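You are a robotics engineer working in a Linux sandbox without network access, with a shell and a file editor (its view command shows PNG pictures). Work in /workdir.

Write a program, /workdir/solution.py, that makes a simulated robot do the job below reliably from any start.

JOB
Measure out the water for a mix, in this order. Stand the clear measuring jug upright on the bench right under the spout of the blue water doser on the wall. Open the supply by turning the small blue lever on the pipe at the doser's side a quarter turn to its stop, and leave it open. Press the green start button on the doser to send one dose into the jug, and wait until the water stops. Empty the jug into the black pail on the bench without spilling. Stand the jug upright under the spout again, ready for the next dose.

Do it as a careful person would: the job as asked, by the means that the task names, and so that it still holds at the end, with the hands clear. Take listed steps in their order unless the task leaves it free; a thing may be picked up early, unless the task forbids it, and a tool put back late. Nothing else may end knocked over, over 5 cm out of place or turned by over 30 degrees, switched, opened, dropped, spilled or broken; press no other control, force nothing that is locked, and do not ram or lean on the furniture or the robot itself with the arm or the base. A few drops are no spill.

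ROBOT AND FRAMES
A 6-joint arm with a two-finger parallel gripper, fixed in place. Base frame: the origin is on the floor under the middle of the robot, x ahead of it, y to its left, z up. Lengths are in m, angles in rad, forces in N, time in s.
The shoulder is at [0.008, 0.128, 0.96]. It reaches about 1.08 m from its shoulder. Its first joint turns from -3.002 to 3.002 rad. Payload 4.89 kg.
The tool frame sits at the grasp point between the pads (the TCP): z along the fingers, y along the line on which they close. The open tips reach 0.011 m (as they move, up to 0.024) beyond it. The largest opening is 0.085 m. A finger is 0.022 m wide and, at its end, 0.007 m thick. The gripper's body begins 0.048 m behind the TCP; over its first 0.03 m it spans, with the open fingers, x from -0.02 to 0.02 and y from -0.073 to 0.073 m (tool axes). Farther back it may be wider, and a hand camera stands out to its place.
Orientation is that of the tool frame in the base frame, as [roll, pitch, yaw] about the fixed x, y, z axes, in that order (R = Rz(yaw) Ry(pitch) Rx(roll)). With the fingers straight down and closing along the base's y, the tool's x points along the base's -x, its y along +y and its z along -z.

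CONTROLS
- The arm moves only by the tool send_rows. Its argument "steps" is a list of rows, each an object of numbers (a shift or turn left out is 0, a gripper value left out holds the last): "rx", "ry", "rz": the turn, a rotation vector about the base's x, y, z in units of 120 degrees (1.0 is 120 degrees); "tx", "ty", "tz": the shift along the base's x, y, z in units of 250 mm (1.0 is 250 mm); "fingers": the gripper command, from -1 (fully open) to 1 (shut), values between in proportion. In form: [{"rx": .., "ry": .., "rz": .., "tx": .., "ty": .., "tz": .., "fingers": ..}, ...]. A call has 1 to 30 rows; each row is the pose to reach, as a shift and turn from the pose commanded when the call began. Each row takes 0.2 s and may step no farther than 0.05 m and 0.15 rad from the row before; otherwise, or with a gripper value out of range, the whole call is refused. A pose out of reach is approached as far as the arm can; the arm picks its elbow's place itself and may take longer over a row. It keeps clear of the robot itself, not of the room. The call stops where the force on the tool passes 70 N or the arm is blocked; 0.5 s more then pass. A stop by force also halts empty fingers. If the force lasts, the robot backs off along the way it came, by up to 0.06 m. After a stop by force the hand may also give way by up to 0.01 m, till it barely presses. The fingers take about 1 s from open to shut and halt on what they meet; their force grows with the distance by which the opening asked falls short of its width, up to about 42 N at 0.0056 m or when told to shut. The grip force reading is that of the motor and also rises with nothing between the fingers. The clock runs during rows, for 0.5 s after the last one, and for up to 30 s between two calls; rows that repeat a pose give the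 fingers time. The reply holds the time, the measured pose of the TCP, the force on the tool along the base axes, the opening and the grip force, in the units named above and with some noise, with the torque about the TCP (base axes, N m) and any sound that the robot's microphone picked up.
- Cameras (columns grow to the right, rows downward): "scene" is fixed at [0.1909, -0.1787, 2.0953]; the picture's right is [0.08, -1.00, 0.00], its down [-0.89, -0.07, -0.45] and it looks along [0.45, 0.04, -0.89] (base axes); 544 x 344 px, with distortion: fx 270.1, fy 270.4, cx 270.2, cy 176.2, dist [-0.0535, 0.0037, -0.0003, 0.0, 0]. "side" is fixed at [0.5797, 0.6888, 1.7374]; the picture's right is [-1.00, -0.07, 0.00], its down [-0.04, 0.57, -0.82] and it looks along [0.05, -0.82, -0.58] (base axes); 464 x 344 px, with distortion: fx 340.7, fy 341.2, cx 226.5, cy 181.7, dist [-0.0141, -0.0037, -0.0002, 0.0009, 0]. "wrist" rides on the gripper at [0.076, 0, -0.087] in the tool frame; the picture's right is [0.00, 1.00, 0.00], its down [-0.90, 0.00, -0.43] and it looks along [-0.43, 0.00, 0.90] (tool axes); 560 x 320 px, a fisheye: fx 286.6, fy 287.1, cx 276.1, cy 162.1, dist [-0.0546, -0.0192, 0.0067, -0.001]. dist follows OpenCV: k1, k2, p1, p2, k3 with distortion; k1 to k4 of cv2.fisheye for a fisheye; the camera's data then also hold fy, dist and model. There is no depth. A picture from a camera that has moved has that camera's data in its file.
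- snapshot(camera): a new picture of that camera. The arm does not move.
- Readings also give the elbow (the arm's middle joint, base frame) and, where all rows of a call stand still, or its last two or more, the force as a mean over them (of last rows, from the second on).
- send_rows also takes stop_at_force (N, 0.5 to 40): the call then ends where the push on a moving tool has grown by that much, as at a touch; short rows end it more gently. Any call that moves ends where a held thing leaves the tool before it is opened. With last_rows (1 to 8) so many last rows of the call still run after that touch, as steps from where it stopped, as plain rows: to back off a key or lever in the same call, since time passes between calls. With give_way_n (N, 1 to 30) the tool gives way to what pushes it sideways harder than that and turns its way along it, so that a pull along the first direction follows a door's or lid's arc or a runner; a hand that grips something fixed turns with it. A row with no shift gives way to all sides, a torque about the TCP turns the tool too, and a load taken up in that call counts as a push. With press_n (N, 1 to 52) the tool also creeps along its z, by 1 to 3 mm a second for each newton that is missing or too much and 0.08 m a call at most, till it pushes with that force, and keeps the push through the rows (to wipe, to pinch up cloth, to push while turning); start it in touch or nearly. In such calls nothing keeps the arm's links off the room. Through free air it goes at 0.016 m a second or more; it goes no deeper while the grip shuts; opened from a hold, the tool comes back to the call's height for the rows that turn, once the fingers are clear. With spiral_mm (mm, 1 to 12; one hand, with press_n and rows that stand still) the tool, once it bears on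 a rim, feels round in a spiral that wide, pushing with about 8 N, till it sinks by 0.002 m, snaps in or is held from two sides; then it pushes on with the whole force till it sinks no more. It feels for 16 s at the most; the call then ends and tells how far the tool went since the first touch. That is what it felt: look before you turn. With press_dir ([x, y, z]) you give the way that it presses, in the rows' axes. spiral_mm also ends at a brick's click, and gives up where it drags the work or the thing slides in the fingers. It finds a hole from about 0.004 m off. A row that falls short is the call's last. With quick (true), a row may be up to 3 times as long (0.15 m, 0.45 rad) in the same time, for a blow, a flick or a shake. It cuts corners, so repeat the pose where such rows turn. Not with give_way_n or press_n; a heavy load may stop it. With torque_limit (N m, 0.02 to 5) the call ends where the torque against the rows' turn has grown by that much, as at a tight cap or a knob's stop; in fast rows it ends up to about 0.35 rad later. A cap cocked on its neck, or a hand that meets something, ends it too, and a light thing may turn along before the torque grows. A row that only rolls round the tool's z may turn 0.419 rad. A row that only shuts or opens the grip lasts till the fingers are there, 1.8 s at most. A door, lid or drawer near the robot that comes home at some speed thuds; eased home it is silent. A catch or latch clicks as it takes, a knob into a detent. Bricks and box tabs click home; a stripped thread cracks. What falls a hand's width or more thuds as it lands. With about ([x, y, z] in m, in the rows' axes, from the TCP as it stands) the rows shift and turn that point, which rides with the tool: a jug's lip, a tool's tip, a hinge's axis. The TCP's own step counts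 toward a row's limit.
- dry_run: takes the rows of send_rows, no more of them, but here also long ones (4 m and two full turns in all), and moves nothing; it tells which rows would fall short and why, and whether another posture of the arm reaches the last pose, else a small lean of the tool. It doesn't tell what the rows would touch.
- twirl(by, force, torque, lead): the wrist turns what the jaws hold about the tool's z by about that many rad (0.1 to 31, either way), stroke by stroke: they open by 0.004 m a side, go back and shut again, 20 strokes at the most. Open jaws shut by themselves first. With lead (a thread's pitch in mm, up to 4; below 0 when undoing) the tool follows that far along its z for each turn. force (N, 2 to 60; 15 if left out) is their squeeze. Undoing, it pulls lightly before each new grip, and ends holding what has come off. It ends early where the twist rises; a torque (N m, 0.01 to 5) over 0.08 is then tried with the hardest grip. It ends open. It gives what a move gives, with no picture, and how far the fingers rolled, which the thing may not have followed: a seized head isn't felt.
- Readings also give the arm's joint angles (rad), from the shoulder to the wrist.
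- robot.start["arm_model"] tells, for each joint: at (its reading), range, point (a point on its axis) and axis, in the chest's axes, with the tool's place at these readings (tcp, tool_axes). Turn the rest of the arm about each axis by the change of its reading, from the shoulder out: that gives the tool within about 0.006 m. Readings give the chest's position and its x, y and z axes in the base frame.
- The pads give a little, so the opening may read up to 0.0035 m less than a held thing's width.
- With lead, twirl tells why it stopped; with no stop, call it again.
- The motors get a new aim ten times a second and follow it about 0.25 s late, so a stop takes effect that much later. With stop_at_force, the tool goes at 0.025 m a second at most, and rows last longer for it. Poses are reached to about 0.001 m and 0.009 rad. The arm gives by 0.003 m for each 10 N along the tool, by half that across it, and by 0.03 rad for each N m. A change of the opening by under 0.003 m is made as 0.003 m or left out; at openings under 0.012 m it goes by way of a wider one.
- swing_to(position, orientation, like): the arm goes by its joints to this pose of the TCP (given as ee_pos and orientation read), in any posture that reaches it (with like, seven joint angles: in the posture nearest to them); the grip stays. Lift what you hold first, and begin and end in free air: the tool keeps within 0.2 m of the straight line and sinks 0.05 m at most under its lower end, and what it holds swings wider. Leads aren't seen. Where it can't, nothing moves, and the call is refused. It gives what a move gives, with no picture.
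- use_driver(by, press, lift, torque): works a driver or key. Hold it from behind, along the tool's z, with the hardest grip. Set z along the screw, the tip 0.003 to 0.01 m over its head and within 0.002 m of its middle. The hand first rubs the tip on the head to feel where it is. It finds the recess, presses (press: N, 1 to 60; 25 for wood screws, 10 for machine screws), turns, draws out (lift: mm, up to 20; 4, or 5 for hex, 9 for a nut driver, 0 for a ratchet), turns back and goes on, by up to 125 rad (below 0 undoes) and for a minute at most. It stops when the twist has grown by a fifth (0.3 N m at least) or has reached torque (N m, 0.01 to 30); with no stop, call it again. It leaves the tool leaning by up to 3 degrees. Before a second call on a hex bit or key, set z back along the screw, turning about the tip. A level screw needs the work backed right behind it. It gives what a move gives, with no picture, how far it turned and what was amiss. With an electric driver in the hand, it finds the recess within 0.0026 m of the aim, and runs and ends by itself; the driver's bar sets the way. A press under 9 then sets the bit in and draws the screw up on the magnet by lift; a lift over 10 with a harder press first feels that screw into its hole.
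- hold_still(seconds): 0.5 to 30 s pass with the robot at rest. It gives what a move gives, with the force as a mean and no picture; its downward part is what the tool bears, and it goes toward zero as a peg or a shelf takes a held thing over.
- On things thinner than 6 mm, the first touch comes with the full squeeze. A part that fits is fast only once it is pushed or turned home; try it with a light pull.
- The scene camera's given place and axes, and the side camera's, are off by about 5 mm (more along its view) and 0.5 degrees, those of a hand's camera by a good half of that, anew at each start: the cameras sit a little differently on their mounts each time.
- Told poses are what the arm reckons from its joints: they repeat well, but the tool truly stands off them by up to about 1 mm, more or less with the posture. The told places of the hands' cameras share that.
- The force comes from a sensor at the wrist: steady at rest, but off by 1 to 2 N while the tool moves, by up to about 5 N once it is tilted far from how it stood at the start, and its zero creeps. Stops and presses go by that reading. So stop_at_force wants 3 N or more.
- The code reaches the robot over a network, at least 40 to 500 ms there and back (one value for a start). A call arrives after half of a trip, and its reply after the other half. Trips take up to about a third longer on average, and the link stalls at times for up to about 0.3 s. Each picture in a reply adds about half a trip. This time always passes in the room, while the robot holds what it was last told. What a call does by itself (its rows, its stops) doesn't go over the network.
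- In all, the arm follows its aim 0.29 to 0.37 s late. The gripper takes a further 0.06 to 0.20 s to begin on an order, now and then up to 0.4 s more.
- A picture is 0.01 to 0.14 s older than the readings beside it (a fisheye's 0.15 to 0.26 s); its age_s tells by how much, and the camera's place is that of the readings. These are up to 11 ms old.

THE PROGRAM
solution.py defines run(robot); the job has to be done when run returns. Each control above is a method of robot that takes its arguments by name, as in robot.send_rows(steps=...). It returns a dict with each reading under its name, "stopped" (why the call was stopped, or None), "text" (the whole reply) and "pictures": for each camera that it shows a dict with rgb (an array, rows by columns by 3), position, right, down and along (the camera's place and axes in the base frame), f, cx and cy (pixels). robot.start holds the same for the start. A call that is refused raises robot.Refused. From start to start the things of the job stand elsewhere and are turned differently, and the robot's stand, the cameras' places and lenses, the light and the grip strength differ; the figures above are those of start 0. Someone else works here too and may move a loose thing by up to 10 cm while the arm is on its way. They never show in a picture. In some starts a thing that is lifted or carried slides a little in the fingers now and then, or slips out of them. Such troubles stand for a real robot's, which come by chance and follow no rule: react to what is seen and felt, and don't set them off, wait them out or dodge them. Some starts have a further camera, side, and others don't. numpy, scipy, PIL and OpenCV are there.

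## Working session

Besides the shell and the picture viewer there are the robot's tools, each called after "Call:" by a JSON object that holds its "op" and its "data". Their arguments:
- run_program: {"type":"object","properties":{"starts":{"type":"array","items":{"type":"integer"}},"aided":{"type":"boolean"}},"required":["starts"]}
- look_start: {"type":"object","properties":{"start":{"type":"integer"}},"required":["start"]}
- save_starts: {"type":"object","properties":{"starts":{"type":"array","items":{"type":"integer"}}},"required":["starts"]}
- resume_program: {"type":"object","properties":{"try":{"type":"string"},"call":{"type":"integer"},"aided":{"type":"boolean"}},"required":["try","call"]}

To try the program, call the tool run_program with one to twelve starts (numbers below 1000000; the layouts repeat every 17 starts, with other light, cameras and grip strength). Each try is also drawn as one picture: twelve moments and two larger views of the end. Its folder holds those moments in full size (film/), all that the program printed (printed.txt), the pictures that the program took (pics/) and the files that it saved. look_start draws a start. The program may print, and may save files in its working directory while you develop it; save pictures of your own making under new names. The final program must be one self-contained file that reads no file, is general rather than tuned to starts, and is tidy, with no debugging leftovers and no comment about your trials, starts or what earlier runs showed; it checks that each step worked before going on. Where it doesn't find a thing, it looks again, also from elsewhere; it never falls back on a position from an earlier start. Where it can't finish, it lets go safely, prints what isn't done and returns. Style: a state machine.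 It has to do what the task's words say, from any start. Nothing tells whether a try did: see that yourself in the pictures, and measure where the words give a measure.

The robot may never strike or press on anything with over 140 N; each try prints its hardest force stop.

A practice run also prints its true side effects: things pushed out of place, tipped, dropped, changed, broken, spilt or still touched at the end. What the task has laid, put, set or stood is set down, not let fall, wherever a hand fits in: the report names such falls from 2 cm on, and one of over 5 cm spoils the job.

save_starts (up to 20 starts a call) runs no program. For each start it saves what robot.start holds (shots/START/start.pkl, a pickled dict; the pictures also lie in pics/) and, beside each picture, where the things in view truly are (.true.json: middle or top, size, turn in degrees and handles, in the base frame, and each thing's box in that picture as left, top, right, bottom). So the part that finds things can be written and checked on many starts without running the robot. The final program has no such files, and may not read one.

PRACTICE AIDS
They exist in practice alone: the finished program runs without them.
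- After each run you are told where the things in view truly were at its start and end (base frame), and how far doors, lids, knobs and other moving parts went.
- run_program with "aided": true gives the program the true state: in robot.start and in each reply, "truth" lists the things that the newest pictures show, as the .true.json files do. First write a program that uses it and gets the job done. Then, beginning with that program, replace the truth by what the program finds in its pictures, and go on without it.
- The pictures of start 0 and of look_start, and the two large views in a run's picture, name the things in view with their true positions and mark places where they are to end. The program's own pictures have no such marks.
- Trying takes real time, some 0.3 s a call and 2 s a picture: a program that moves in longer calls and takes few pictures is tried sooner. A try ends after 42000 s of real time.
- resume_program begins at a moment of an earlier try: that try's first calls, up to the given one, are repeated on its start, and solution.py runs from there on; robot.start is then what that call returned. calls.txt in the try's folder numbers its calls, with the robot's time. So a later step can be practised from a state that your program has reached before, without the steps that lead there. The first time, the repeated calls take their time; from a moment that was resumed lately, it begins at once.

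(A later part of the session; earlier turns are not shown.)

Call:
{"op": "run_program", "data": {"starts": [862,863,864,865,866,1714,45021,77777,250003,480016,700101,999331]}}

```text
start 862: the program ran to its end; ended at 276 s after 124 calls; force stops 0; side effects: none; picture: runs/020_start862/film.png
truly, at the start (base frame, m): measuring jug middle [0.441, 0.023, 0.93], turned 131.0 degrees; doser stand top [0.69, -0.15, 0.86], turned -90.0 degrees; doser stop valve middle [0.863, 0.08, 1.246], turned to 0.0 degrees (shut 0.0, open 90.0); doser start button middle [0.795, -0.21, 1.2], slid to -0.0 (shut 0.0, open 0.004); mixing pail middle [0.443, -0.35, 0.925], turned -125.0 degrees
truly, at the end (base frame, m): measuring jug middle [0.693, -0.126, 0.93], turned 79.0 degrees; doser stand top [0.69, -0.15, 0.86], turned -90.0 degrees; doser stop valve middle [0.863, 0.106, 1.22], turned to 90.0 degrees (shut 0.0, open 90.0); doser start button middle [0.795, -0.21, 1.2], slid to -0.0 (shut 0.0, open 0.004); mixing pail middle [0.443, -0.35, 0.925], turned -125.0 degrees; doser dial middle [0.791, -0.09, 1.2], turned to 0.0 degrees (shut 0.0, open 120.0)
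truly, parts that move: doser stop valve turns from 0 (shut) to 90 (open) degrees: 0 at the start, 0 to 90 on the way, 90 at the end; doser start button slides from 0 (shut) to 4 (open) mm: -0 at the start, -0 to 4 on the way, -0 at the end; doser dial turns from 0 (shut) to 120 (open) degrees: 0 at the start, 0 to 0 on the way, 0 at the end; tap spout turns from 0 (shut) to 60 (open) degrees: 0 at the start, 0 to 0 on the way, 0 at the end
   0.0 s  find_doser
   7.3 s  measure_doser
  27.9 s  survey
  34.2 s  check_jug
  45.2 s  take_empty_jug
  67.5 s  stand_jug
  80.3 s  check_jug
  87.1 s  open_supply
 135.2 s  check_jug
 141.3 s  press_start
 153.7 s  await_dose
 162.1 s  check_jug
 167.3 s  lift_full_jug
 190.2 s  poise_jug
 202.6 s  pour
 239.0 s  stand_jug
 260.2 s  check_jug
 265.4 s  finish
Done: the dose is in the pail, and the jug stands under the spout.

start 863: the program ran to its end; ended at 258 s after 125 calls; force stops 0; side effects: none; picture: runs/020_start863/film.png
truly, at the start (base frame, m): measuring jug middle [0.585, -0.02, 0.93], turned -85.0 degrees; doser stand top [0.79, -0.2, 0.86], turned -90.0 degrees; doser stop valve middle [0.963, 0.03, 1.246], turned to 0.0 degrees (shut 0.0, open 90.0); doser start button middle [0.895, -0.26, 1.2], slid to -0.0 (shut 0.0, open 0.004); mixing pail middle [0.519, -0.459, 0.925], turned -20.0 degrees
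truly, at the end (base frame, m): measuring jug middle [0.793, -0.175, 0.93], turned 80.0 degrees; doser stand top [0.79, -0.2, 0.86], turned -90.0 degrees; doser stop valve middle [0.963, 0.056, 1.22], turned to 90.0 degrees (shut 0.0, open 90.0); doser start button middle [0.895, -0.26, 1.2], slid to -0.0 (shut 0.0, open 0.004); mixing pail middle [0.519, -0.459, 0.925], turned -20.0 degrees
truly, parts that move: doser stop valve turns from 0 (shut) to 90 (open) degrees: 0 at the start, 0 to 90 on the way, 90 at the end; doser start button slides from 0 (shut) to 4 (open) mm: -0 at the start, -0 to 3.4 on the way, -0 at the end; doser dial turns from 0 (shut) to 120 (open) degrees: 0 at the start, 0 to 0 on the way, 0 at the end; tap spout turns from 0 (shut) to 60 (open) degrees: 0 at the start, 0 to 0 on the way, 0 at the end
   0.0 s  find_doser
   6.6 s  measure_doser
  24.3 s  survey
  28.6 s  check_jug
  38.2 s  take_empty_jug
  57.5 s  stand_jug
  75.1 s  check_jug
  81.5 s  open_supply
 126.9 s  check_jug
 132.9 s  press_start
 144.7 s  await_dose
 152.0 s  check_jug
 156.6 s  lift_full_jug
 177.2 s  poise_jug
 189.1 s  pour
 223.1 s  stand_jug
 243.3 s  check_jug
 248.1 s  finish
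Done: the dose is in the pail, and the jug stands under the spout.

start 864: the program ran to its end; ended at 266 s after 126 calls; force stops 0; side effects: none; picture: runs/020_start864/film.png
truly, at the start (base frame, m): measuring jug middle [0.407, -0.039, 0.93], turned -38.0 degrees; doser stand top [0.74, -0.2, 0.86], turned -90.0 degrees; doser stop valve middle [0.913, 0.03, 1.246], turned to 0.0 degrees (shut 0.0, open 90.0); doser start button middle [0.845, -0.26, 1.2], slid to -0.0 (shut 0.0, open 0.004); mixing pail middle [0.367, -0.545, 0.925], turned 73.0 degrees
truly, at the end (base frame, m): measuring jug middle [0.75, -0.18, 0.93], turned 56.0 degrees; doser stand top [0.74, -0.2, 0.86], turned -90.0 degrees; doser stop valve middle [0.913, 0.056, 1.22], turned to 90.0 degrees (shut 0.0, open 90.0); doser start button middle [0.845, -0.26, 1.2], slid to -0.0 (shut 0.0, open 0.004); mixing pail middle [0.367, -0.545, 0.925], turned 73.0 degrees; doser dial middle [0.841, -0.14, 1.2], turned to 0.0 degrees (shut 0.0, open 120.0)
truly, parts that move: doser stop valve turns from 0 (shut) to 90 (open) degrees: 0 at the start, 0 to 90 on the way, 90 at the end; doser start button slides from 0 (shut) to 4 (open) mm: -0 at the start, -0 to 3 on the way, -0 at the end; doser dial turns from 0 (shut) to 120 (open) degrees: 0 at the start, 0 to 0 on the way, 0 at the end; tap spout turns from 0 (shut) to 60 (open) degrees: 0 at the start, 0 to 0 on the way, 0 at the end
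   0.0 s  find_doser
   7.4 s  measure_doser
  25.5 s  survey
  29.9 s  check_jug
  39.8 s  take_empty_jug
  60.8 s  stand_jug
  78.2 s  check_jug
  83.2 s  open_supply
 128.2 s  check_jug
 134.3 s  press_start
 145.4 s  await_dose
 152.9 s  check_jug
 157.8 s  lift_full_jug
 178.9 s  poise_jug
 192.6 s  pour
 228.6 s  stand_jug
 250.6 s  check_jug
 255.6 s  finish
Done: the dose is in the pail, and the jug stands under the spout.

start 865: the program ran to its end; ended at 250 s after 121 calls; force stops 0; side effects: none; picture: runs/020_start865/film.png
truly, at the start (base frame, m): measuring jug middle [0.522, -0.084, 0.93], turned -155.0 degrees; doser stand top [0.74, -0.2, 0.86], turned -90.0 degrees; doser stop valve middle [0.913, 0.03, 1.246], turned to 0.0 degrees (shut 0.0, open 90.0); doser start button middle [0.845, -0.26, 1.2], slid to -0.0 (shut 0.0, open 0.004); mixing pail middle [0.461, -0.487, 0.925], turned 175.0 degrees
truly, at the end (base frame, m): measuring jug middle [0.743, -0.175, 0.93], turned 81.0 degrees; doser stand top [0.74, -0.2, 0.86], turned -90.0 degrees; doser stop valve middle [0.913, 0.056, 1.22], turned to 90.0 degrees (shut 0.0, open 90.0); doser start button middle [0.845, -0.26, 1.2], slid to -0.0 (shut 0.0, open 0.004); mixing pail middle [0.461, -0.487, 0.925], turned 175.0 degrees; doser dial middle [0.841, -0.14, 1.2], turned to 0.0 degrees (shut 0.0, open 120.0)
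truly, parts that move: doser stop valve turns from 0 (shut) to 90 (open) degrees: 0 at the start, 0 to 90 on the way, 90 at the end; doser start button slides from 0 (shut) to 4 (open) mm: -0 at the start, -0 to 3.7 on the way, -0 at the end; doser dial turns from 0 (shut) to 120 (open) degrees: 0 at the start, 0 to 0 on the way, 0 at the end; tap spout turns from 0 (shut) to 60 (open) degrees: 0 at the start, 0 to 0 on the way, 0 at the end
   0.0 s  find_doser
   7.3 s  measure_doser
  25.4 s  survey
  29.8 s  check_jug
  34.6 s  take_empty_jug
  53.5 s  stand_jug
  67.0 s  check_jug
  73.5 s  open_supply
 117.5 s  check_jug
 123.6 s  press_start
 135.1 s  await_dose
 142.6 s  check_jug
 147.5 s  lift_full_jug
 168.4 s  poise_jug
 180.6 s  pour
 214.8 s  stand_jug
 234.7 s  check_jug
 239.6 s  finish
Done: the dose is in the pail, and the jug stands under the spout.

start 866: the program ran to its end; ended at 263 s after 121 calls; force stops 0; side effects: none; picture: runs/020_start866/film.png
truly, at the start (base frame, m): measuring jug middle [0.556, -0.072, 0.93], turned -147.0 degrees; doser stand top [0.69, -0.2, 0.86], turned -90.0 degrees; doser stop valve middle [0.863, 0.03, 1.246], turned to 0.0 degrees (shut 0.0, open 90.0); doser start button middle [0.795, -0.26, 1.2], slid to -0.0 (shut 0.0, open 0.004); mixing pail middle [0.452, -0.48, 0.925], turned 23.0 degrees
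truly, at the end (base frame, m): measuring jug middle [0.694, -0.173, 0.93], turned 81.0 degrees; doser stand top [0.69, -0.2, 0.86], turned -90.0 degrees; doser stop valve middle [0.863, 0.056, 1.22], turned to 90.0 degrees (shut 0.0, open 90.0); doser start button middle [0.795, -0.26, 1.2], slid to -0.0 (shut 0.0, open 0.004); mixing pail middle [0.452, -0.48, 0.925], turned 23.0 degrees; doser dial middle [0.791, -0.14, 1.2], turned to 0.0 degrees (shut 0.0, open 120.0)
truly, parts that move: doser stop valve turns from 0 (shut) to 90 (open) degrees: 0 at the start, 0 to 90 on the way, 90 at the end; doser start button slides from 0 (shut) to 4 (open) mm: -0 at the start, -0 to 3.7 on the way, -0 at the end; doser dial turns from 0 (shut) to 120 (open) degrees: 0 at the start, 0 to 0 on the way, 0 at the end; tap spout turns from 0 (shut) to 60 (open) degrees: 0 at the start, 0 to 0 on the way, 0 at the end
   0.0 s  find_doser
   6.7 s  measure_doser
  26.0 s  survey
  32.1 s  check_jug
  37.6 s  take_empty_jug
  58.0 s  stand_jug
  72.6 s  check_jug
  79.3 s  open_supply
 126.7 s  check_jug
 132.6 s  press_start
 144.3 s  await_dose
 152.2 s  check_jug
 157.4 s  lift_full_jug
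 179.4 s  poise_jug
 191.9 s  pour
 227.4 s  stand_jug
 248.1 s  check_jug
 253.1 s  finish
Done: the dose is in the pail, and the jug stands under the spout.

start 1714: the program ran to its end; ended at 292 s after 126 calls; force stops 0; side effects: none; picture: runs/020_start1714/film.png
truly, at the start (base frame, m): measuring jug middle [0.407, -0.039, 0.93], turned -38.0 degrees; doser stand top [0.74, -0.2, 0.86], turned -90.0 degrees; doser stop valve middle [0.913, 0.03, 1.246], turned to 0.0 degrees (shut 0.0, open 90.0); doser start button middle [0.845, -0.26, 1.2], slid to -0.0 (shut 0.0, open 0.004); mixing pail middle [0.367, -0.545, 0.925], turned 73.0 degrees
truly, at the end (base frame, m): measuring jug middle [0.744, -0.175, 0.93], turned 78.0 degrees; doser stand top [0.74, -0.2, 0.86], turned -90.0 degrees; doser stop valve middle [0.913, 0.056, 1.22], turned to 90.0 degrees (shut 0.0, open 90.0); doser start button middle [0.845, -0.26, 1.2], slid to -0.0 (shut 0.0, open 0.004); mixing pail middle [0.367, -0.545, 0.925], turned 73.0 degrees; doser dial middle [0.841, -0.14, 1.2], turned to 0.0 degrees (shut 0.0, open 120.0)
truly, parts that move: doser stop valve turns from 0 (shut) to 90 (open) degrees: 0 at the start, 0 to 90 on the way, 90 at the end; doser start button slides from 0 (shut) to 4 (open) mm: -0 at the start, -0 to 3.6 on the way, -0 at the end; doser dial turns from 0 (shut) to 120 (open) degrees: 0 at the start, 0 to 0 on the way, 0 at the end; tap spout turns from 0 (shut) to 60 (open) degrees: 0 at the start, 0 to 0 on the way, 0 at the end
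   0.0 s  find_doser
   7.9 s  measure_doser
  28.1 s  survey
  33.2 s  check_jug
  44.5 s  take_empty_jug
  67.5 s  stand_jug
  87.7 s  check_jug
  94.6 s  open_supply
 142.5 s  check_jug
 149.2 s  press_start
 161.8 s  await_dose
 170.1 s  check_jug
 175.6 s  lift_full_jug
 199.2 s  poise_jug
 213.9 s  pour
 250.7 s  stand_jug
 275.2 s  check_jug
 280.6 s  finish
Done: the dose is in the pail, and the jug stands under the spout.

start 45021: the program ran to its end; ended at 295 s after 135 calls; force stops 0; side effects: none; picture: runs/020_start45021/film.png
truly, at the start (base frame, m): measuring jug middle [0.423, -0.133, 0.93], turned 55.0 degrees; doser stand top [0.74, -0.2, 0.86], turned -90.0 degrees; doser stop valve middle [0.913, 0.03, 1.246], turned to 0.0 degrees (shut 0.0, open 90.0); doser start button middle [0.845, -0.26, 1.2], slid to -0.0 (shut 0.0, open 0.004); mixing pail middle [0.526, -0.514, 0.925], turned -107.0 degrees
truly, at the end (base frame, m): measuring jug middle [0.743, -0.174, 0.93], turned 80.0 degrees; doser stand top [0.74, -0.2, 0.86], turned -90.0 degrees; doser stop valve middle [0.913, 0.056, 1.22], turned to 90.0 degrees (shut 0.0, open 90.0); doser start button middle [0.845, -0.26, 1.2], slid to -0.0 (shut 0.0, open 0.004); mixing pail middle [0.526, -0.514, 0.925], turned -107.0 degrees; doser dial middle [0.841, -0.14, 1.2], turned to 0.0 degrees (shut 0.0, open 120.0)
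truly, parts that move: doser stop valve turns from 0 (shut) to 90 (open) degrees: 0 at the start, 0 to 90 on the way, 90 at the end; doser start button slides from 0 (shut) to 4 (open) mm: -0 at the start, -0 to 3.7 on the way, -0 at the end; doser dial turns from 0 (shut) to 120 (open) degrees: 0 at the start, 0 to 0 on the way, 0 at the end; tap spout turns from 0 (shut) to 60 (open) degrees: 0 at the start, 0 to 0 on the way, 0 at the end
   0.0 s  find_doser
   7.5 s  measure_doser
  27.6 s  survey
  32.5 s  check_jug
  37.8 s  take_empty_jug
  48.2 s  check_jug
  56.2 s  check_jug
  67.0 s  take_empty_jug
  87.8 s  stand_jug
 100.6 s  check_jug
 107.3 s  open_supply
 154.4 s  check_jug
 160.9 s  press_start
 173.0 s  await_dose
 181.1 s  check_jug
 186.3 s  lift_full_jug
 209.4 s  poise_jug
 221.8 s  pour
 257.9 s  stand_jug
 278.4 s  check_jug
 283.7 s  finish
Done: the dose is in the pail, and the jug stands under the spout.

start 77777: the program ran to its end; ended at 284 s after 121 calls; force stops 0; side effects: none; picture: runs/020_start77777/film.png
truly, at the start (base frame, m): measuring jug middle [0.706, -0.095, 0.93], turned 165.0 degrees; doser stand top [0.79, -0.2, 0.86], turned -90.0 degrees; doser stop valve middle [0.963, 0.03, 1.246], turned to 0.0 degrees (shut 0.0, open 90.0); doser start button middle [0.895, -0.26, 1.2], slid to -0.0 (shut 0.0, open 0.004); mixing pail middle [0.558, -0.463, 0.925], turned -88.0 degrees
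truly, at the end (base frame, m): measuring jug middle [0.794, -0.174, 0.93], turned 80.0 degrees; doser stand top [0.79, -0.2, 0.86], turned -90.0 degrees; doser stop valve middle [0.963, 0.056, 1.22], turned to 90.0 degrees (shut 0.0, open 90.0); doser start button middle [0.895, -0.26, 1.2], slid to -0.0 (shut 0.0, open 0.004); mixing pail middle [0.558, -0.463, 0.925], turned -88.0 degrees
truly, parts that move: doser stop valve turns from 0 (shut) to 90 (open) degrees: 0 at the start, 0 to 90 on the way, 90 at the end; doser start button slides from 0 (shut) to 4 (open) mm: -0 at the start, -0 to 3.2 on the way, -0 at the end; doser dial turns from 0 (shut) to 120 (open) degrees: 0 at the start, 0 to 0 on the way, 0 at the end; tap spout turns from 0 (shut) to 60 (open) degrees: 0 at the start, 0 to 0 on the way, 0 at the end
   0.0 s  find_doser
   6.9 s  measure_doser
  29.0 s  survey
  34.5 s  check_jug
  41.0 s  take_empty_jug
  62.7 s  stand_jug
  75.2 s  check_jug
  80.8 s  open_supply
 132.0 s  check_jug
 139.0 s  press_start
 152.4 s  await_dose
 161.4 s  check_jug
 167.1 s  lift_full_jug
 191.8 s  poise_jug
 205.5 s  pour
 244.0 s  stand_jug
 266.5 s  check_jug
 271.9 s  finish
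Done: the dose is in the pail, and the jug stands under the spout.

start 250003: the program ran to its end; ended at 252 s after 122 calls; force stops 0; side effects: none; picture: runs/020_start250003/film.png
truly, at the start (base frame, m): measuring jug middle [0.37, -0.052, 0.93], turned -72.0 degrees; doser stand top [0.74, -0.2, 0.86], turned -90.0 degrees; doser stop valve middle [0.913, 0.03, 1.246], turned to 0.0 degrees (shut 0.0, open 90.0); doser start button middle [0.845, -0.26, 1.2], slid to -0.0 (shut 0.0, open 0.004); mixing pail middle [0.417, -0.443, 0.925], turned -3.0 degrees
truly, at the end (base frame, m): measuring jug middle [0.745, -0.174, 0.93], turned 80.0 degrees; doser stand top [0.74, -0.2, 0.86], turned -90.0 degrees; doser stop valve middle [0.913, 0.056, 1.22], turned to 90.0 degrees (shut 0.0, open 90.0); doser start button middle [0.845, -0.26, 1.2], slid to -0.0 (shut 0.0, open 0.004); mixing pail middle [0.417, -0.443, 0.925], turned -3.0 degrees; doser dial middle [0.841, -0.14, 1.2], turned to 0.0 degrees (shut 0.0, open 120.0)
truly, parts that move: doser stop valve turns from 0 (shut) to 90 (open) degrees: 0 at the start, 0 to 90 on the way, 90 at the end; doser start button slides from 0 (shut) to 4 (open) mm: -0 at the start, -0 to 3.3 on the way, -0 at the end; doser dial turns from 0 (shut) to 120 (open) degrees: 0 at the start, 0 to 0 on the way, 0 at the end; tap spout turns from 0 (shut) to 60 (open) degrees: 0 at the start, 0 to 0 on the way, 0 at the end
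   0.0 s  find_doser
   6.3 s  measure_doser
  24.1 s  survey
  28.4 s  check_jug
  33.3 s  take_empty_jug
  54.5 s  stand_jug
  71.7 s  check_jug
  78.1 s  open_supply
 122.5 s  check_jug
 128.5 s  press_start
 140.1 s  await_dose
 147.2 s  check_jug
 151.8 s  lift_full_jug
 172.2 s  poise_jug
 184.4 s  pour
 217.9 s  stand_jug
 237.3 s  check_jug
 242.1 s  finish
Done: the dose is in the pail, and the jug stands under the spout.

start 480016: the program ran to its end; ended at 294 s after 132 calls; force stops 0; side effects: none; picture: runs/020_start480016/film.png
truly, at the start (base frame, m): measuring jug middle [0.578, -0.154, 0.93], turned -1.0 degrees; doser stand top [0.69, -0.2, 0.86], turned -90.0 degrees; doser stop valve middle [0.863, 0.03, 1.246], turned to 0.0 degrees (shut 0.0, open 90.0); doser start button middle [0.795, -0.26, 1.2], slid to -0.0 (shut 0.0, open 0.004); mixing pail middle [0.362, -0.464, 0.925], turned 48.0 degrees
truly, at the end (base frame, m): measuring jug middle [0.693, -0.175, 0.93], turned 81.0 degrees; doser stand top [0.69, -0.2, 0.86], turned -90.0 degrees; doser stop valve middle [0.863, 0.056, 1.22], turned to 90.0 degrees (shut 0.0, open 90.0); doser start button middle [0.795, -0.26, 1.2], slid to -0.0 (shut 0.0, open 0.004); mixing pail middle [0.362, -0.464, 0.925], turned 48.0 degrees; doser dial middle [0.791, -0.14, 1.2], turned to 0.0 degrees (shut 0.0, open 120.0)
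truly, parts that move: doser stop valve turns from 0 (shut) to 90 (open) degrees: 0 at the start, 0 to 90 on the way, 90 at the end; doser start button slides from 0 (shut) to 4 (open) mm: -0 at the start, -0 to 3.3 on the way, -0 at the end; doser dial turns from 0 (shut) to 120 (open) degrees: 0 at the start, 0 to 0 on the way, 0 at the end; tap spout turns from 0 (shut) to 60 (open) degrees: 0 at the start, 0 to 0 on the way, 0 at the end
   0.0 s  find_doser
   7.8 s  measure_doser
  28.6 s  survey
  35.1 s  check_jug
  53.2 s  take_empty_jug
  75.5 s  stand_jug
  95.1 s  check_jug
 100.4 s  open_supply
 148.3 s  check_jug
 154.5 s  press_start
 167.1 s  await_dose
 175.6 s  check_jug
 181.2 s  lift_full_jug
 204.8 s  poise_jug
 218.1 s  pour
 255.4 s  stand_jug
 277.7 s  check_jug
 282.9 s  finish
Done: the dose is in the pail, and the jug stands under the spout.

start 700101: the program ran to its end; ended at 246 s after 121 calls; force stops 0; side effects: none; picture: runs/020_start700101/film.png
truly, at the start (base frame, m): measuring jug middle [0.502, -0.026, 0.93], turned 167.0 degrees; doser stand top [0.74, -0.2, 0.86], turned -90.0 degrees; doser stop valve middle [0.913, 0.03, 1.246], turned to 0.0 degrees (shut 0.0, open 90.0); doser start button middle [0.845, -0.26, 1.2], slid to -0.0 (shut 0.0, open 0.004); mixing pail middle [0.466, -0.379, 0.925], turned -65.0 degrees
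truly, at the end (base frame, m): measuring jug middle [0.743, -0.175, 0.93], turned 80.0 degrees; doser stand top [0.74, -0.2, 0.86], turned -90.0 degrees; doser stop valve middle [0.913, 0.056, 1.22], turned to 90.0 degrees (shut 0.0, open 90.0); doser start button middle [0.845, -0.26, 1.2], slid to -0.0 (shut 0.0, open 0.004); mixing pail middle [0.466, -0.379, 0.925], turned -65.0 degrees; doser dial middle [0.841, -0.14, 1.2], turned to 0.0 degrees (shut 0.0, open 120.0)
truly, parts that move: doser stop valve turns from 0 (shut) to 90 (open) degrees: 0 at the start, 0 to 90 on the way, 90 at the end; doser start button slides from 0 (shut) to 4 (open) mm: -0 at the start, -0 to 3.1 on the way, -0 at the end; doser dial turns from 0 (shut) to 120 (open) degrees: 0 at the start, 0 to 0 on the way, 0 at the end; tap spout turns from 0 (shut) to 60 (open) degrees: 0 at the start, 0 to 0 on the way, 0 at the end
   0.0 s  find_doser
   7.2 s  measure_doser
  25.0 s  survey
  29.3 s  check_jug
  34.3 s  take_empty_jug
  52.3 s  stand_jug
  65.0 s  check_jug
  71.5 s  open_supply
 116.0 s  check_jug
 122.1 s  press_start
 133.7 s  await_dose
 141.0 s  check_jug
 145.8 s  lift_full_jug
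 166.5 s  poise_jug
 177.7 s  pour
 211.6 s  stand_jug
 230.6 s  check_jug
 235.5 s  finish
Done: the dose is in the pail, and the jug stands under the spout.

start 999331: the program ran to its end; ended at 264 s after 120 calls; force stops 0; side effects: none; picture: runs/020_start999331/film.png
truly, at the start (base frame, m): measuring jug middle [0.454, -0.019, 0.93], turned -178.0 degrees; doser stand top [0.74, -0.2, 0.86], turned -90.0 degrees; doser stop valve middle [0.913, 0.03, 1.246], turned to 0.0 degrees (shut 0.0, open 90.0); doser start button middle [0.845, -0.26, 1.2], slid to -0.0 (shut 0.0, open 0.004); mixing pail middle [0.508, -0.376, 0.925], turned -2.0 degrees
truly, at the end (base frame, m): measuring jug middle [0.745, -0.177, 0.93], turned 80.0 degrees; doser stand top [0.74, -0.2, 0.86], turned -90.0 degrees; doser stop valve middle [0.913, 0.056, 1.22], turned to 90.0 degrees (shut 0.0, open 90.0); doser start button middle [0.845, -0.26, 1.2], slid to -0.0 (shut 0.0, open 0.004); mixing pail middle [0.508, -0.376, 0.925], turned -2.0 degrees; doser dial middle [0.841, -0.14, 1.2], turned to 0.0 degrees (shut 0.0, open 120.0)
truly, parts that move: doser stop valve turns from 0 (shut) to 90 (open) degrees: 0 at the start, 0 to 90 on the way, 90 at the end; doser start button slides from 0 (shut) to 4 (open) mm: -0 at the start, -0 to 3.2 on the way, -0 at the end; doser dial turns from 0 (shut) to 120 (open) degrees: 0 at the start, 0 to 0 on the way, 0 at the end; tap spout turns from 0 (shut) to 60 (open) degrees: 0 at the start, 0 to 0 on the way, 0 at the end
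   0.0 s  find_doser
   7.2 s  measure_doser
  27.0 s  survey
  31.8 s  check_jug
  37.5 s  take_empty_jug
  57.4 s  stand_jug
  71.0 s  check_jug
  77.8 s  open_supply
 125.5 s  check_jug
 132.0 s  press_start
 144.5 s  await_dose
 152.7 s  check_jug
 158.0 s  lift_full_jug
 180.8 s  poise_jug
 190.5 s  pour
 226.9 s  stand_jug
 247.2 s  check_jug
 252.5 s  finish
Done: the dose is in the pail, and the jug stands under the spout.
```

```bash
cd /workdir; cat dev/sheet.py; ls runs/019_start854 runs/019_start854/pics runs/019_start854/film; cat runs/019_start854/printed.txt; cat runs/019_start860/printed.txt
```

```text
import cv2, numpy as np, glob, os, sys
out,dirs=sys.argv[1],sys.argv[2:]
cells=[]
for d in dirs:
    ws=sorted(glob.glob(d+'/pics/*_wrist.png')); sc=sorted(glob.glob(d+'/pics/*_scene.png'))
    n=int(os.path.basename(sc[-1])[:3]); tip=[w for w in ws if int(os.path.basename(w)[:3])<n][-1]
    T=[cv2.imread(tip)[:,20:520],cv2.imread(ws[-3])[40:280,150:430],cv2.imread(ws[-1])[20:260,40:380]]
    T=[cv2.resize(t,(int(t.shape[1]*150/t.shape[0]),150),interpolation=cv2.INTER_AREA) for t in T]
    c=np.pad(np.hstack(T),((0,4),(0,8),(0,0))); cv2.putText(c,d.split('start')[1],(3,16),0,0.6,(0,0,255),2); cells.append(c)
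while len(cells)%3: cells.append(cells[0]*0)
cv2.imwrite(out,np.vstack([np.hstack(cells[i:i+3]) for i in range(0,len(cells),3)]))
runs/019_start854:
calls.txt
film
film.png
pics
printed.txt
solution.py

runs/019_start854/film:
00_0s.png
01_20s.png
02_33s.png
03_64s.png
04_86s.png
05_109s.png
06_133s.png
07_160s.png
08_191s.png
09_226s.png
10_250s.png
11_295s.png

runs/019_start854/pics:
000_scene.json
000_scene.png
000_side.json
000_side.png
000_wrist.json
000_wrist.png
005_wrist.json
005_wrist.png
009_wrist.json
009_wrist.png
012_wrist.json
012_wrist.png
016_wrist.json
016_wrist.png
020_wrist.json
020_wrist.png
024_wrist.json
024_wrist.png
025_scene.json
025_scene.png
028_wrist.json
028_wrist.png
032_wrist.json
032_wrist.png
036_wrist.json
036_wrist.png
040_wrist.json
040_wrist.png
046_wrist.json
046_wrist.png
049_wrist.json
049_wrist.png
053_wrist.json
053_wrist.png
057_wrist.json
057_wrist.png
061_wrist.json
061_wrist.png
076_wrist.json
076_wrist.png
079_wrist.json
079_wrist.png
083_wrist.json
083_wrist.png
101_wrist.json
101_wrist.png
104_wrist.json
104_wrist.png
113_wrist.json
113_wrist.png
116_wrist.json
116_wrist.png
120_wrist.json
120_wrist.png
123_wrist.json
123_wrist.png
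127_wrist.json
127_wrist.png
135_wrist.json
135_wrist.png
136_scene.json
136_scene.png
142_wrist.json
142_wrist.png
143_scene.json
143_scene.png
146_wrist.json
146_wrist.png
147_scene.json
147_scene.png
155_wrist.json
155_wrist.png
159_wrist.json
159_wrist.png
167_wrist.json
167_wrist.png
170_wrist.json
170_wrist.png
   0.0 s  find_doser
   7.2 s  measure_doser
  26.1 s  survey
  32.0 s  check_jug
  48.2 s  take_empty_jug
  57.0 s  check_jug
  65.0 s  check_jug
  74.9 s  take_empty_jug
  96.4 s  stand_jug
 108.6 s  check_jug
 115.2 s  open_supply
 160.8 s  check_jug
 166.5 s  press_start
 178.4 s  await_dose
 186.1 s  check_jug
 191.1 s  lift_full_jug
 212.6 s  poise_jug
 224.8 s  pour
 259.9 s  stand_jug
 280.1 s  check_jug
 285.1 s  finish
Done: the dose is in the pail, and the jug stands under the spout.
   0.0 s  find_doser
   7.1 s  measure_doser
  25.7 s  survey
  30.2 s  check_jug
  46.5 s  take_empty_jug
  56.1 s  check_jug
  68.0 s  check_jug
  71.5 s  take_empty_jug
  93.2 s  stand_jug
 112.7 s  check_jug
 119.4 s  open_supply
 164.4 s  check_jug
 170.6 s  press_start
 182.5 s  await_dose
 190.0 s  check_jug
 195.0 s  lift_full_jug
 215.4 s  poise_jug
 226.7 s  pour
 261.0 s  stand_jug
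 280.8 s  check_jug
 285.9 s  finish
Done: the dose is in the pail, and the jug stands under the spout.
```

```bash
cd /workdir; python3 dev/sheet.py dev/sheet_v3_0.png runs/019_start*; python3 dev/sheet.py dev/sheet_v3_1.png runs/020_start*; ls runs/020_start864/pics | grep png; cat runs/020_start864/calls.txt | tail -50 | cut -c1-200
```

```text
000_scene.png
000_side.png
000_wrist.png
005_wrist.png
009_wrist.png
012_wrist.png
016_wrist.png
020_wrist.png
023_wrist.png
024_scene.png
027_wrist.png
031_wrist.png
035_wrist.png
039_wrist.png
056_wrist.png
059_wrist.png
063_wrist.png
081_wrist.png
085_wrist.png
094_wrist.png
097_wrist.png
101_wrist.png
104_wrist.png
108_wrist.png
116_wrist.png
117_scene.png
123_wrist.png
124_scene.png
127_wrist.png
128_scene.png
136_wrist.png
141_wrist.png
149_wrist.png
153_wrist.png
77 153.0 s snapshot
78 156.7 s send_rows
79 157.8 s hold_still
80 157.9 s snapshot
81 162.0 s send_rows
82 163.2 s hold_still
83 163.3 s snapshot
84 167.7 s send_rows
85 168.8 s hold_still
86 168.9 s snapshot
87 172.3 s send_rows
88 173.6 s hold_still
89 174.9 s send_rows
90 177.5 s send_rows
91 178.9 s hold_still
92 180.0 s hold_still
93 180.1 s snapshot
94 181.3 s snapshot
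95 187.2 s send_rows
96 192.6 s send_rows
97 194.0 s hold_still
98 195.1 s hold_still
99 195.2 s snapshot
100 196.4 s snapshot
101 202.8 s send_rows
102 203.9 s hold_still
103 204.1 s snapshot
104 205.3 s snapshot
105 212.1 s send_rows
106 218.6 s send_rows
107 221.2 s hold_still
108 227.2 s send_rows
109 228.6 s hold_still
110 229.7 s hold_still
111 229.8 s snapshot
112 235.2 s send_rows
113 239.6 s send_rows
114 240.7 s hold_still
115 240.8 s snapshot
116 243.4 s send_rows
117 246.4 s send_rows
118 247.8 s send_rows
119 250.6 s send_rows
120 254.5 s send_rows
121 255.6 s hold_still
122 255.8 s snapshot
123 260.9 s send_rows
124 262.0 s hold_still
125 262.1 s snapshot
126 265.9 s send_rows
```

View /workdir/dev/sheet_v3_0.png

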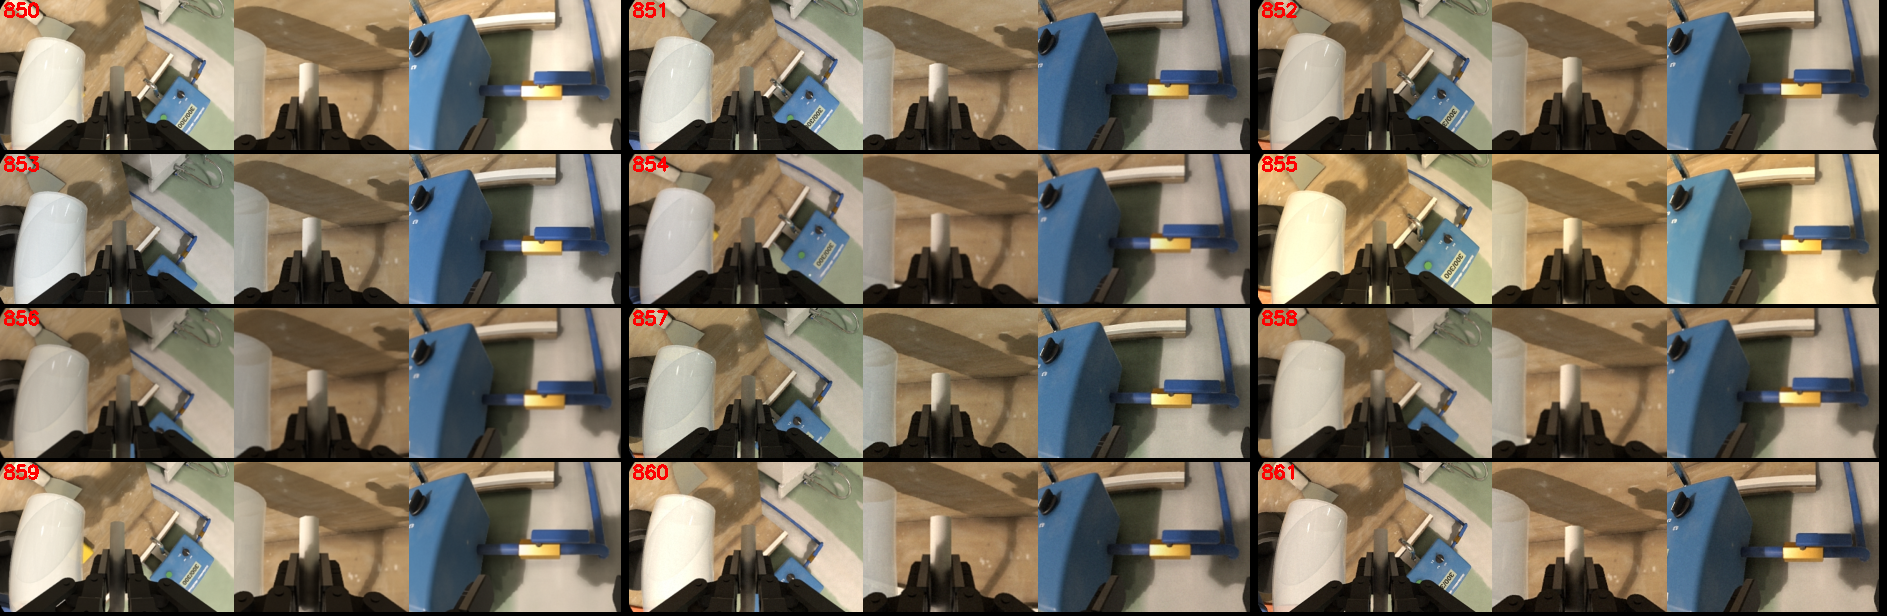

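View /workdir/dev/sheet_v3_1.png

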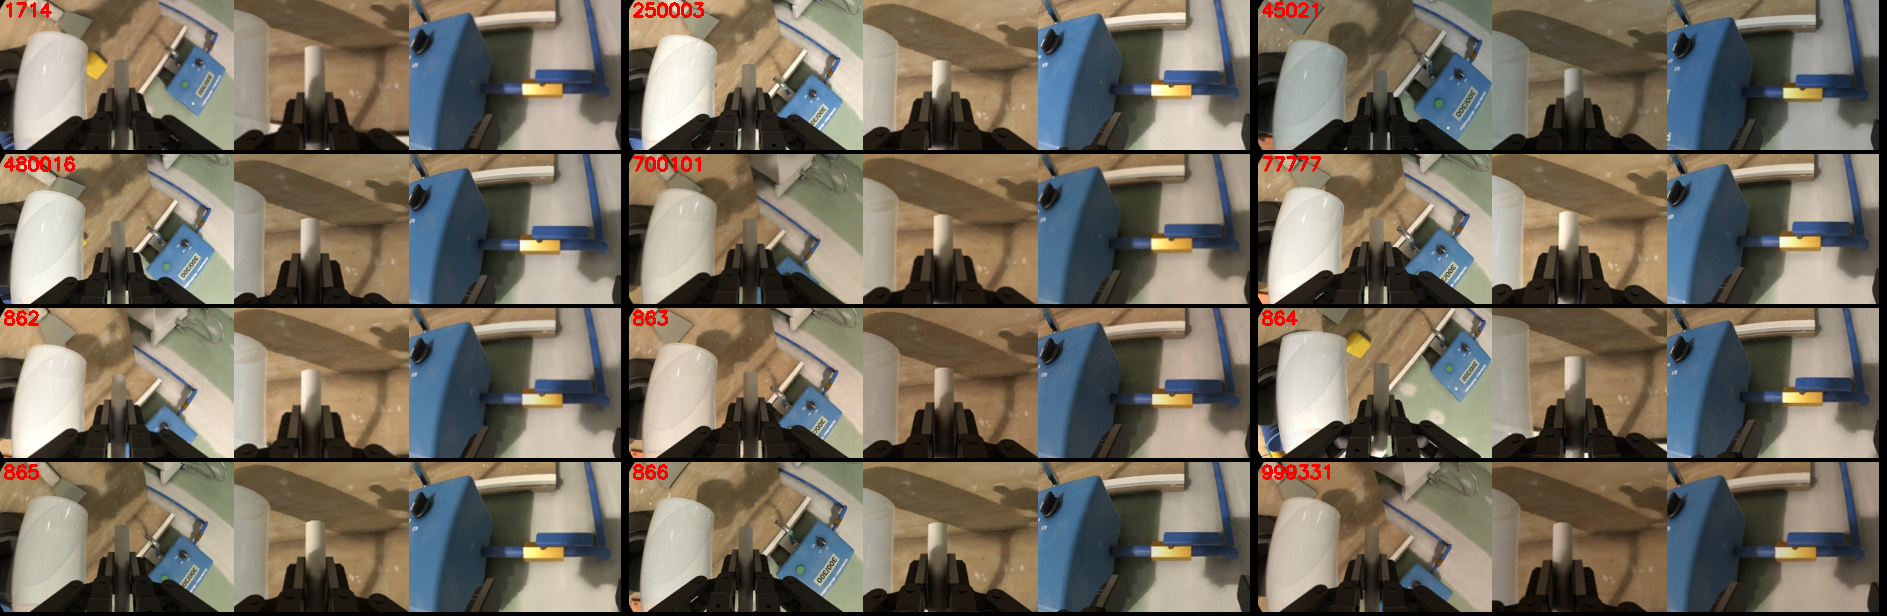

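```bash
cd /workdir; cat > dev/sheet2.py <<'E'
import cv2, numpy as np, glob, os, sys, json
out,dirs=sys.argv[1],sys.argv[2:]
cells=[]
for d in dirs:
    ws=sorted(glob.glob(d+'/pics/*_wrist.png'))
    num=lambda w:int(os.path.basename(w)[:3])
    sc=sorted(glob.glob(d+'/pics/*_scene.png'))
    # look before the lift of the full jug: three wrist pictures before the first of the pail pictures
    n=num(sc[-3]); before=[w for w in ws if num(w)<n]
    T=[cv2.imread(before[-3])[20:280,130:430],cv2.imread(ws[-2])[20:280,130:430]]
    T=[cv2.resize(t,(int(t.shape[1]*230/t.shape[0]),230),interpolation=cv2.INTER_AREA) for t in T]
    c=np.pad(np.hstack(T),((0,4),(0,8),(0,0))); cv2.putText(c,d.split('start')[1],(3,16),0,0.6,(0,0,255),2); cells.append(c)
while len(cells)%3: cells.append(cells[0]*0)
cv2.imwrite(out,np.vstack([np.hstack(cells[i:i+3]) for i in range(0,len(cells),3)]))
E
python3 dev/sheet2.py dev/sheet_v3_2.png runs/019_start*; python3 dev/sheet2.py dev/sheet_v3_3.png runs/020_start*
```

```text
(no output)
```

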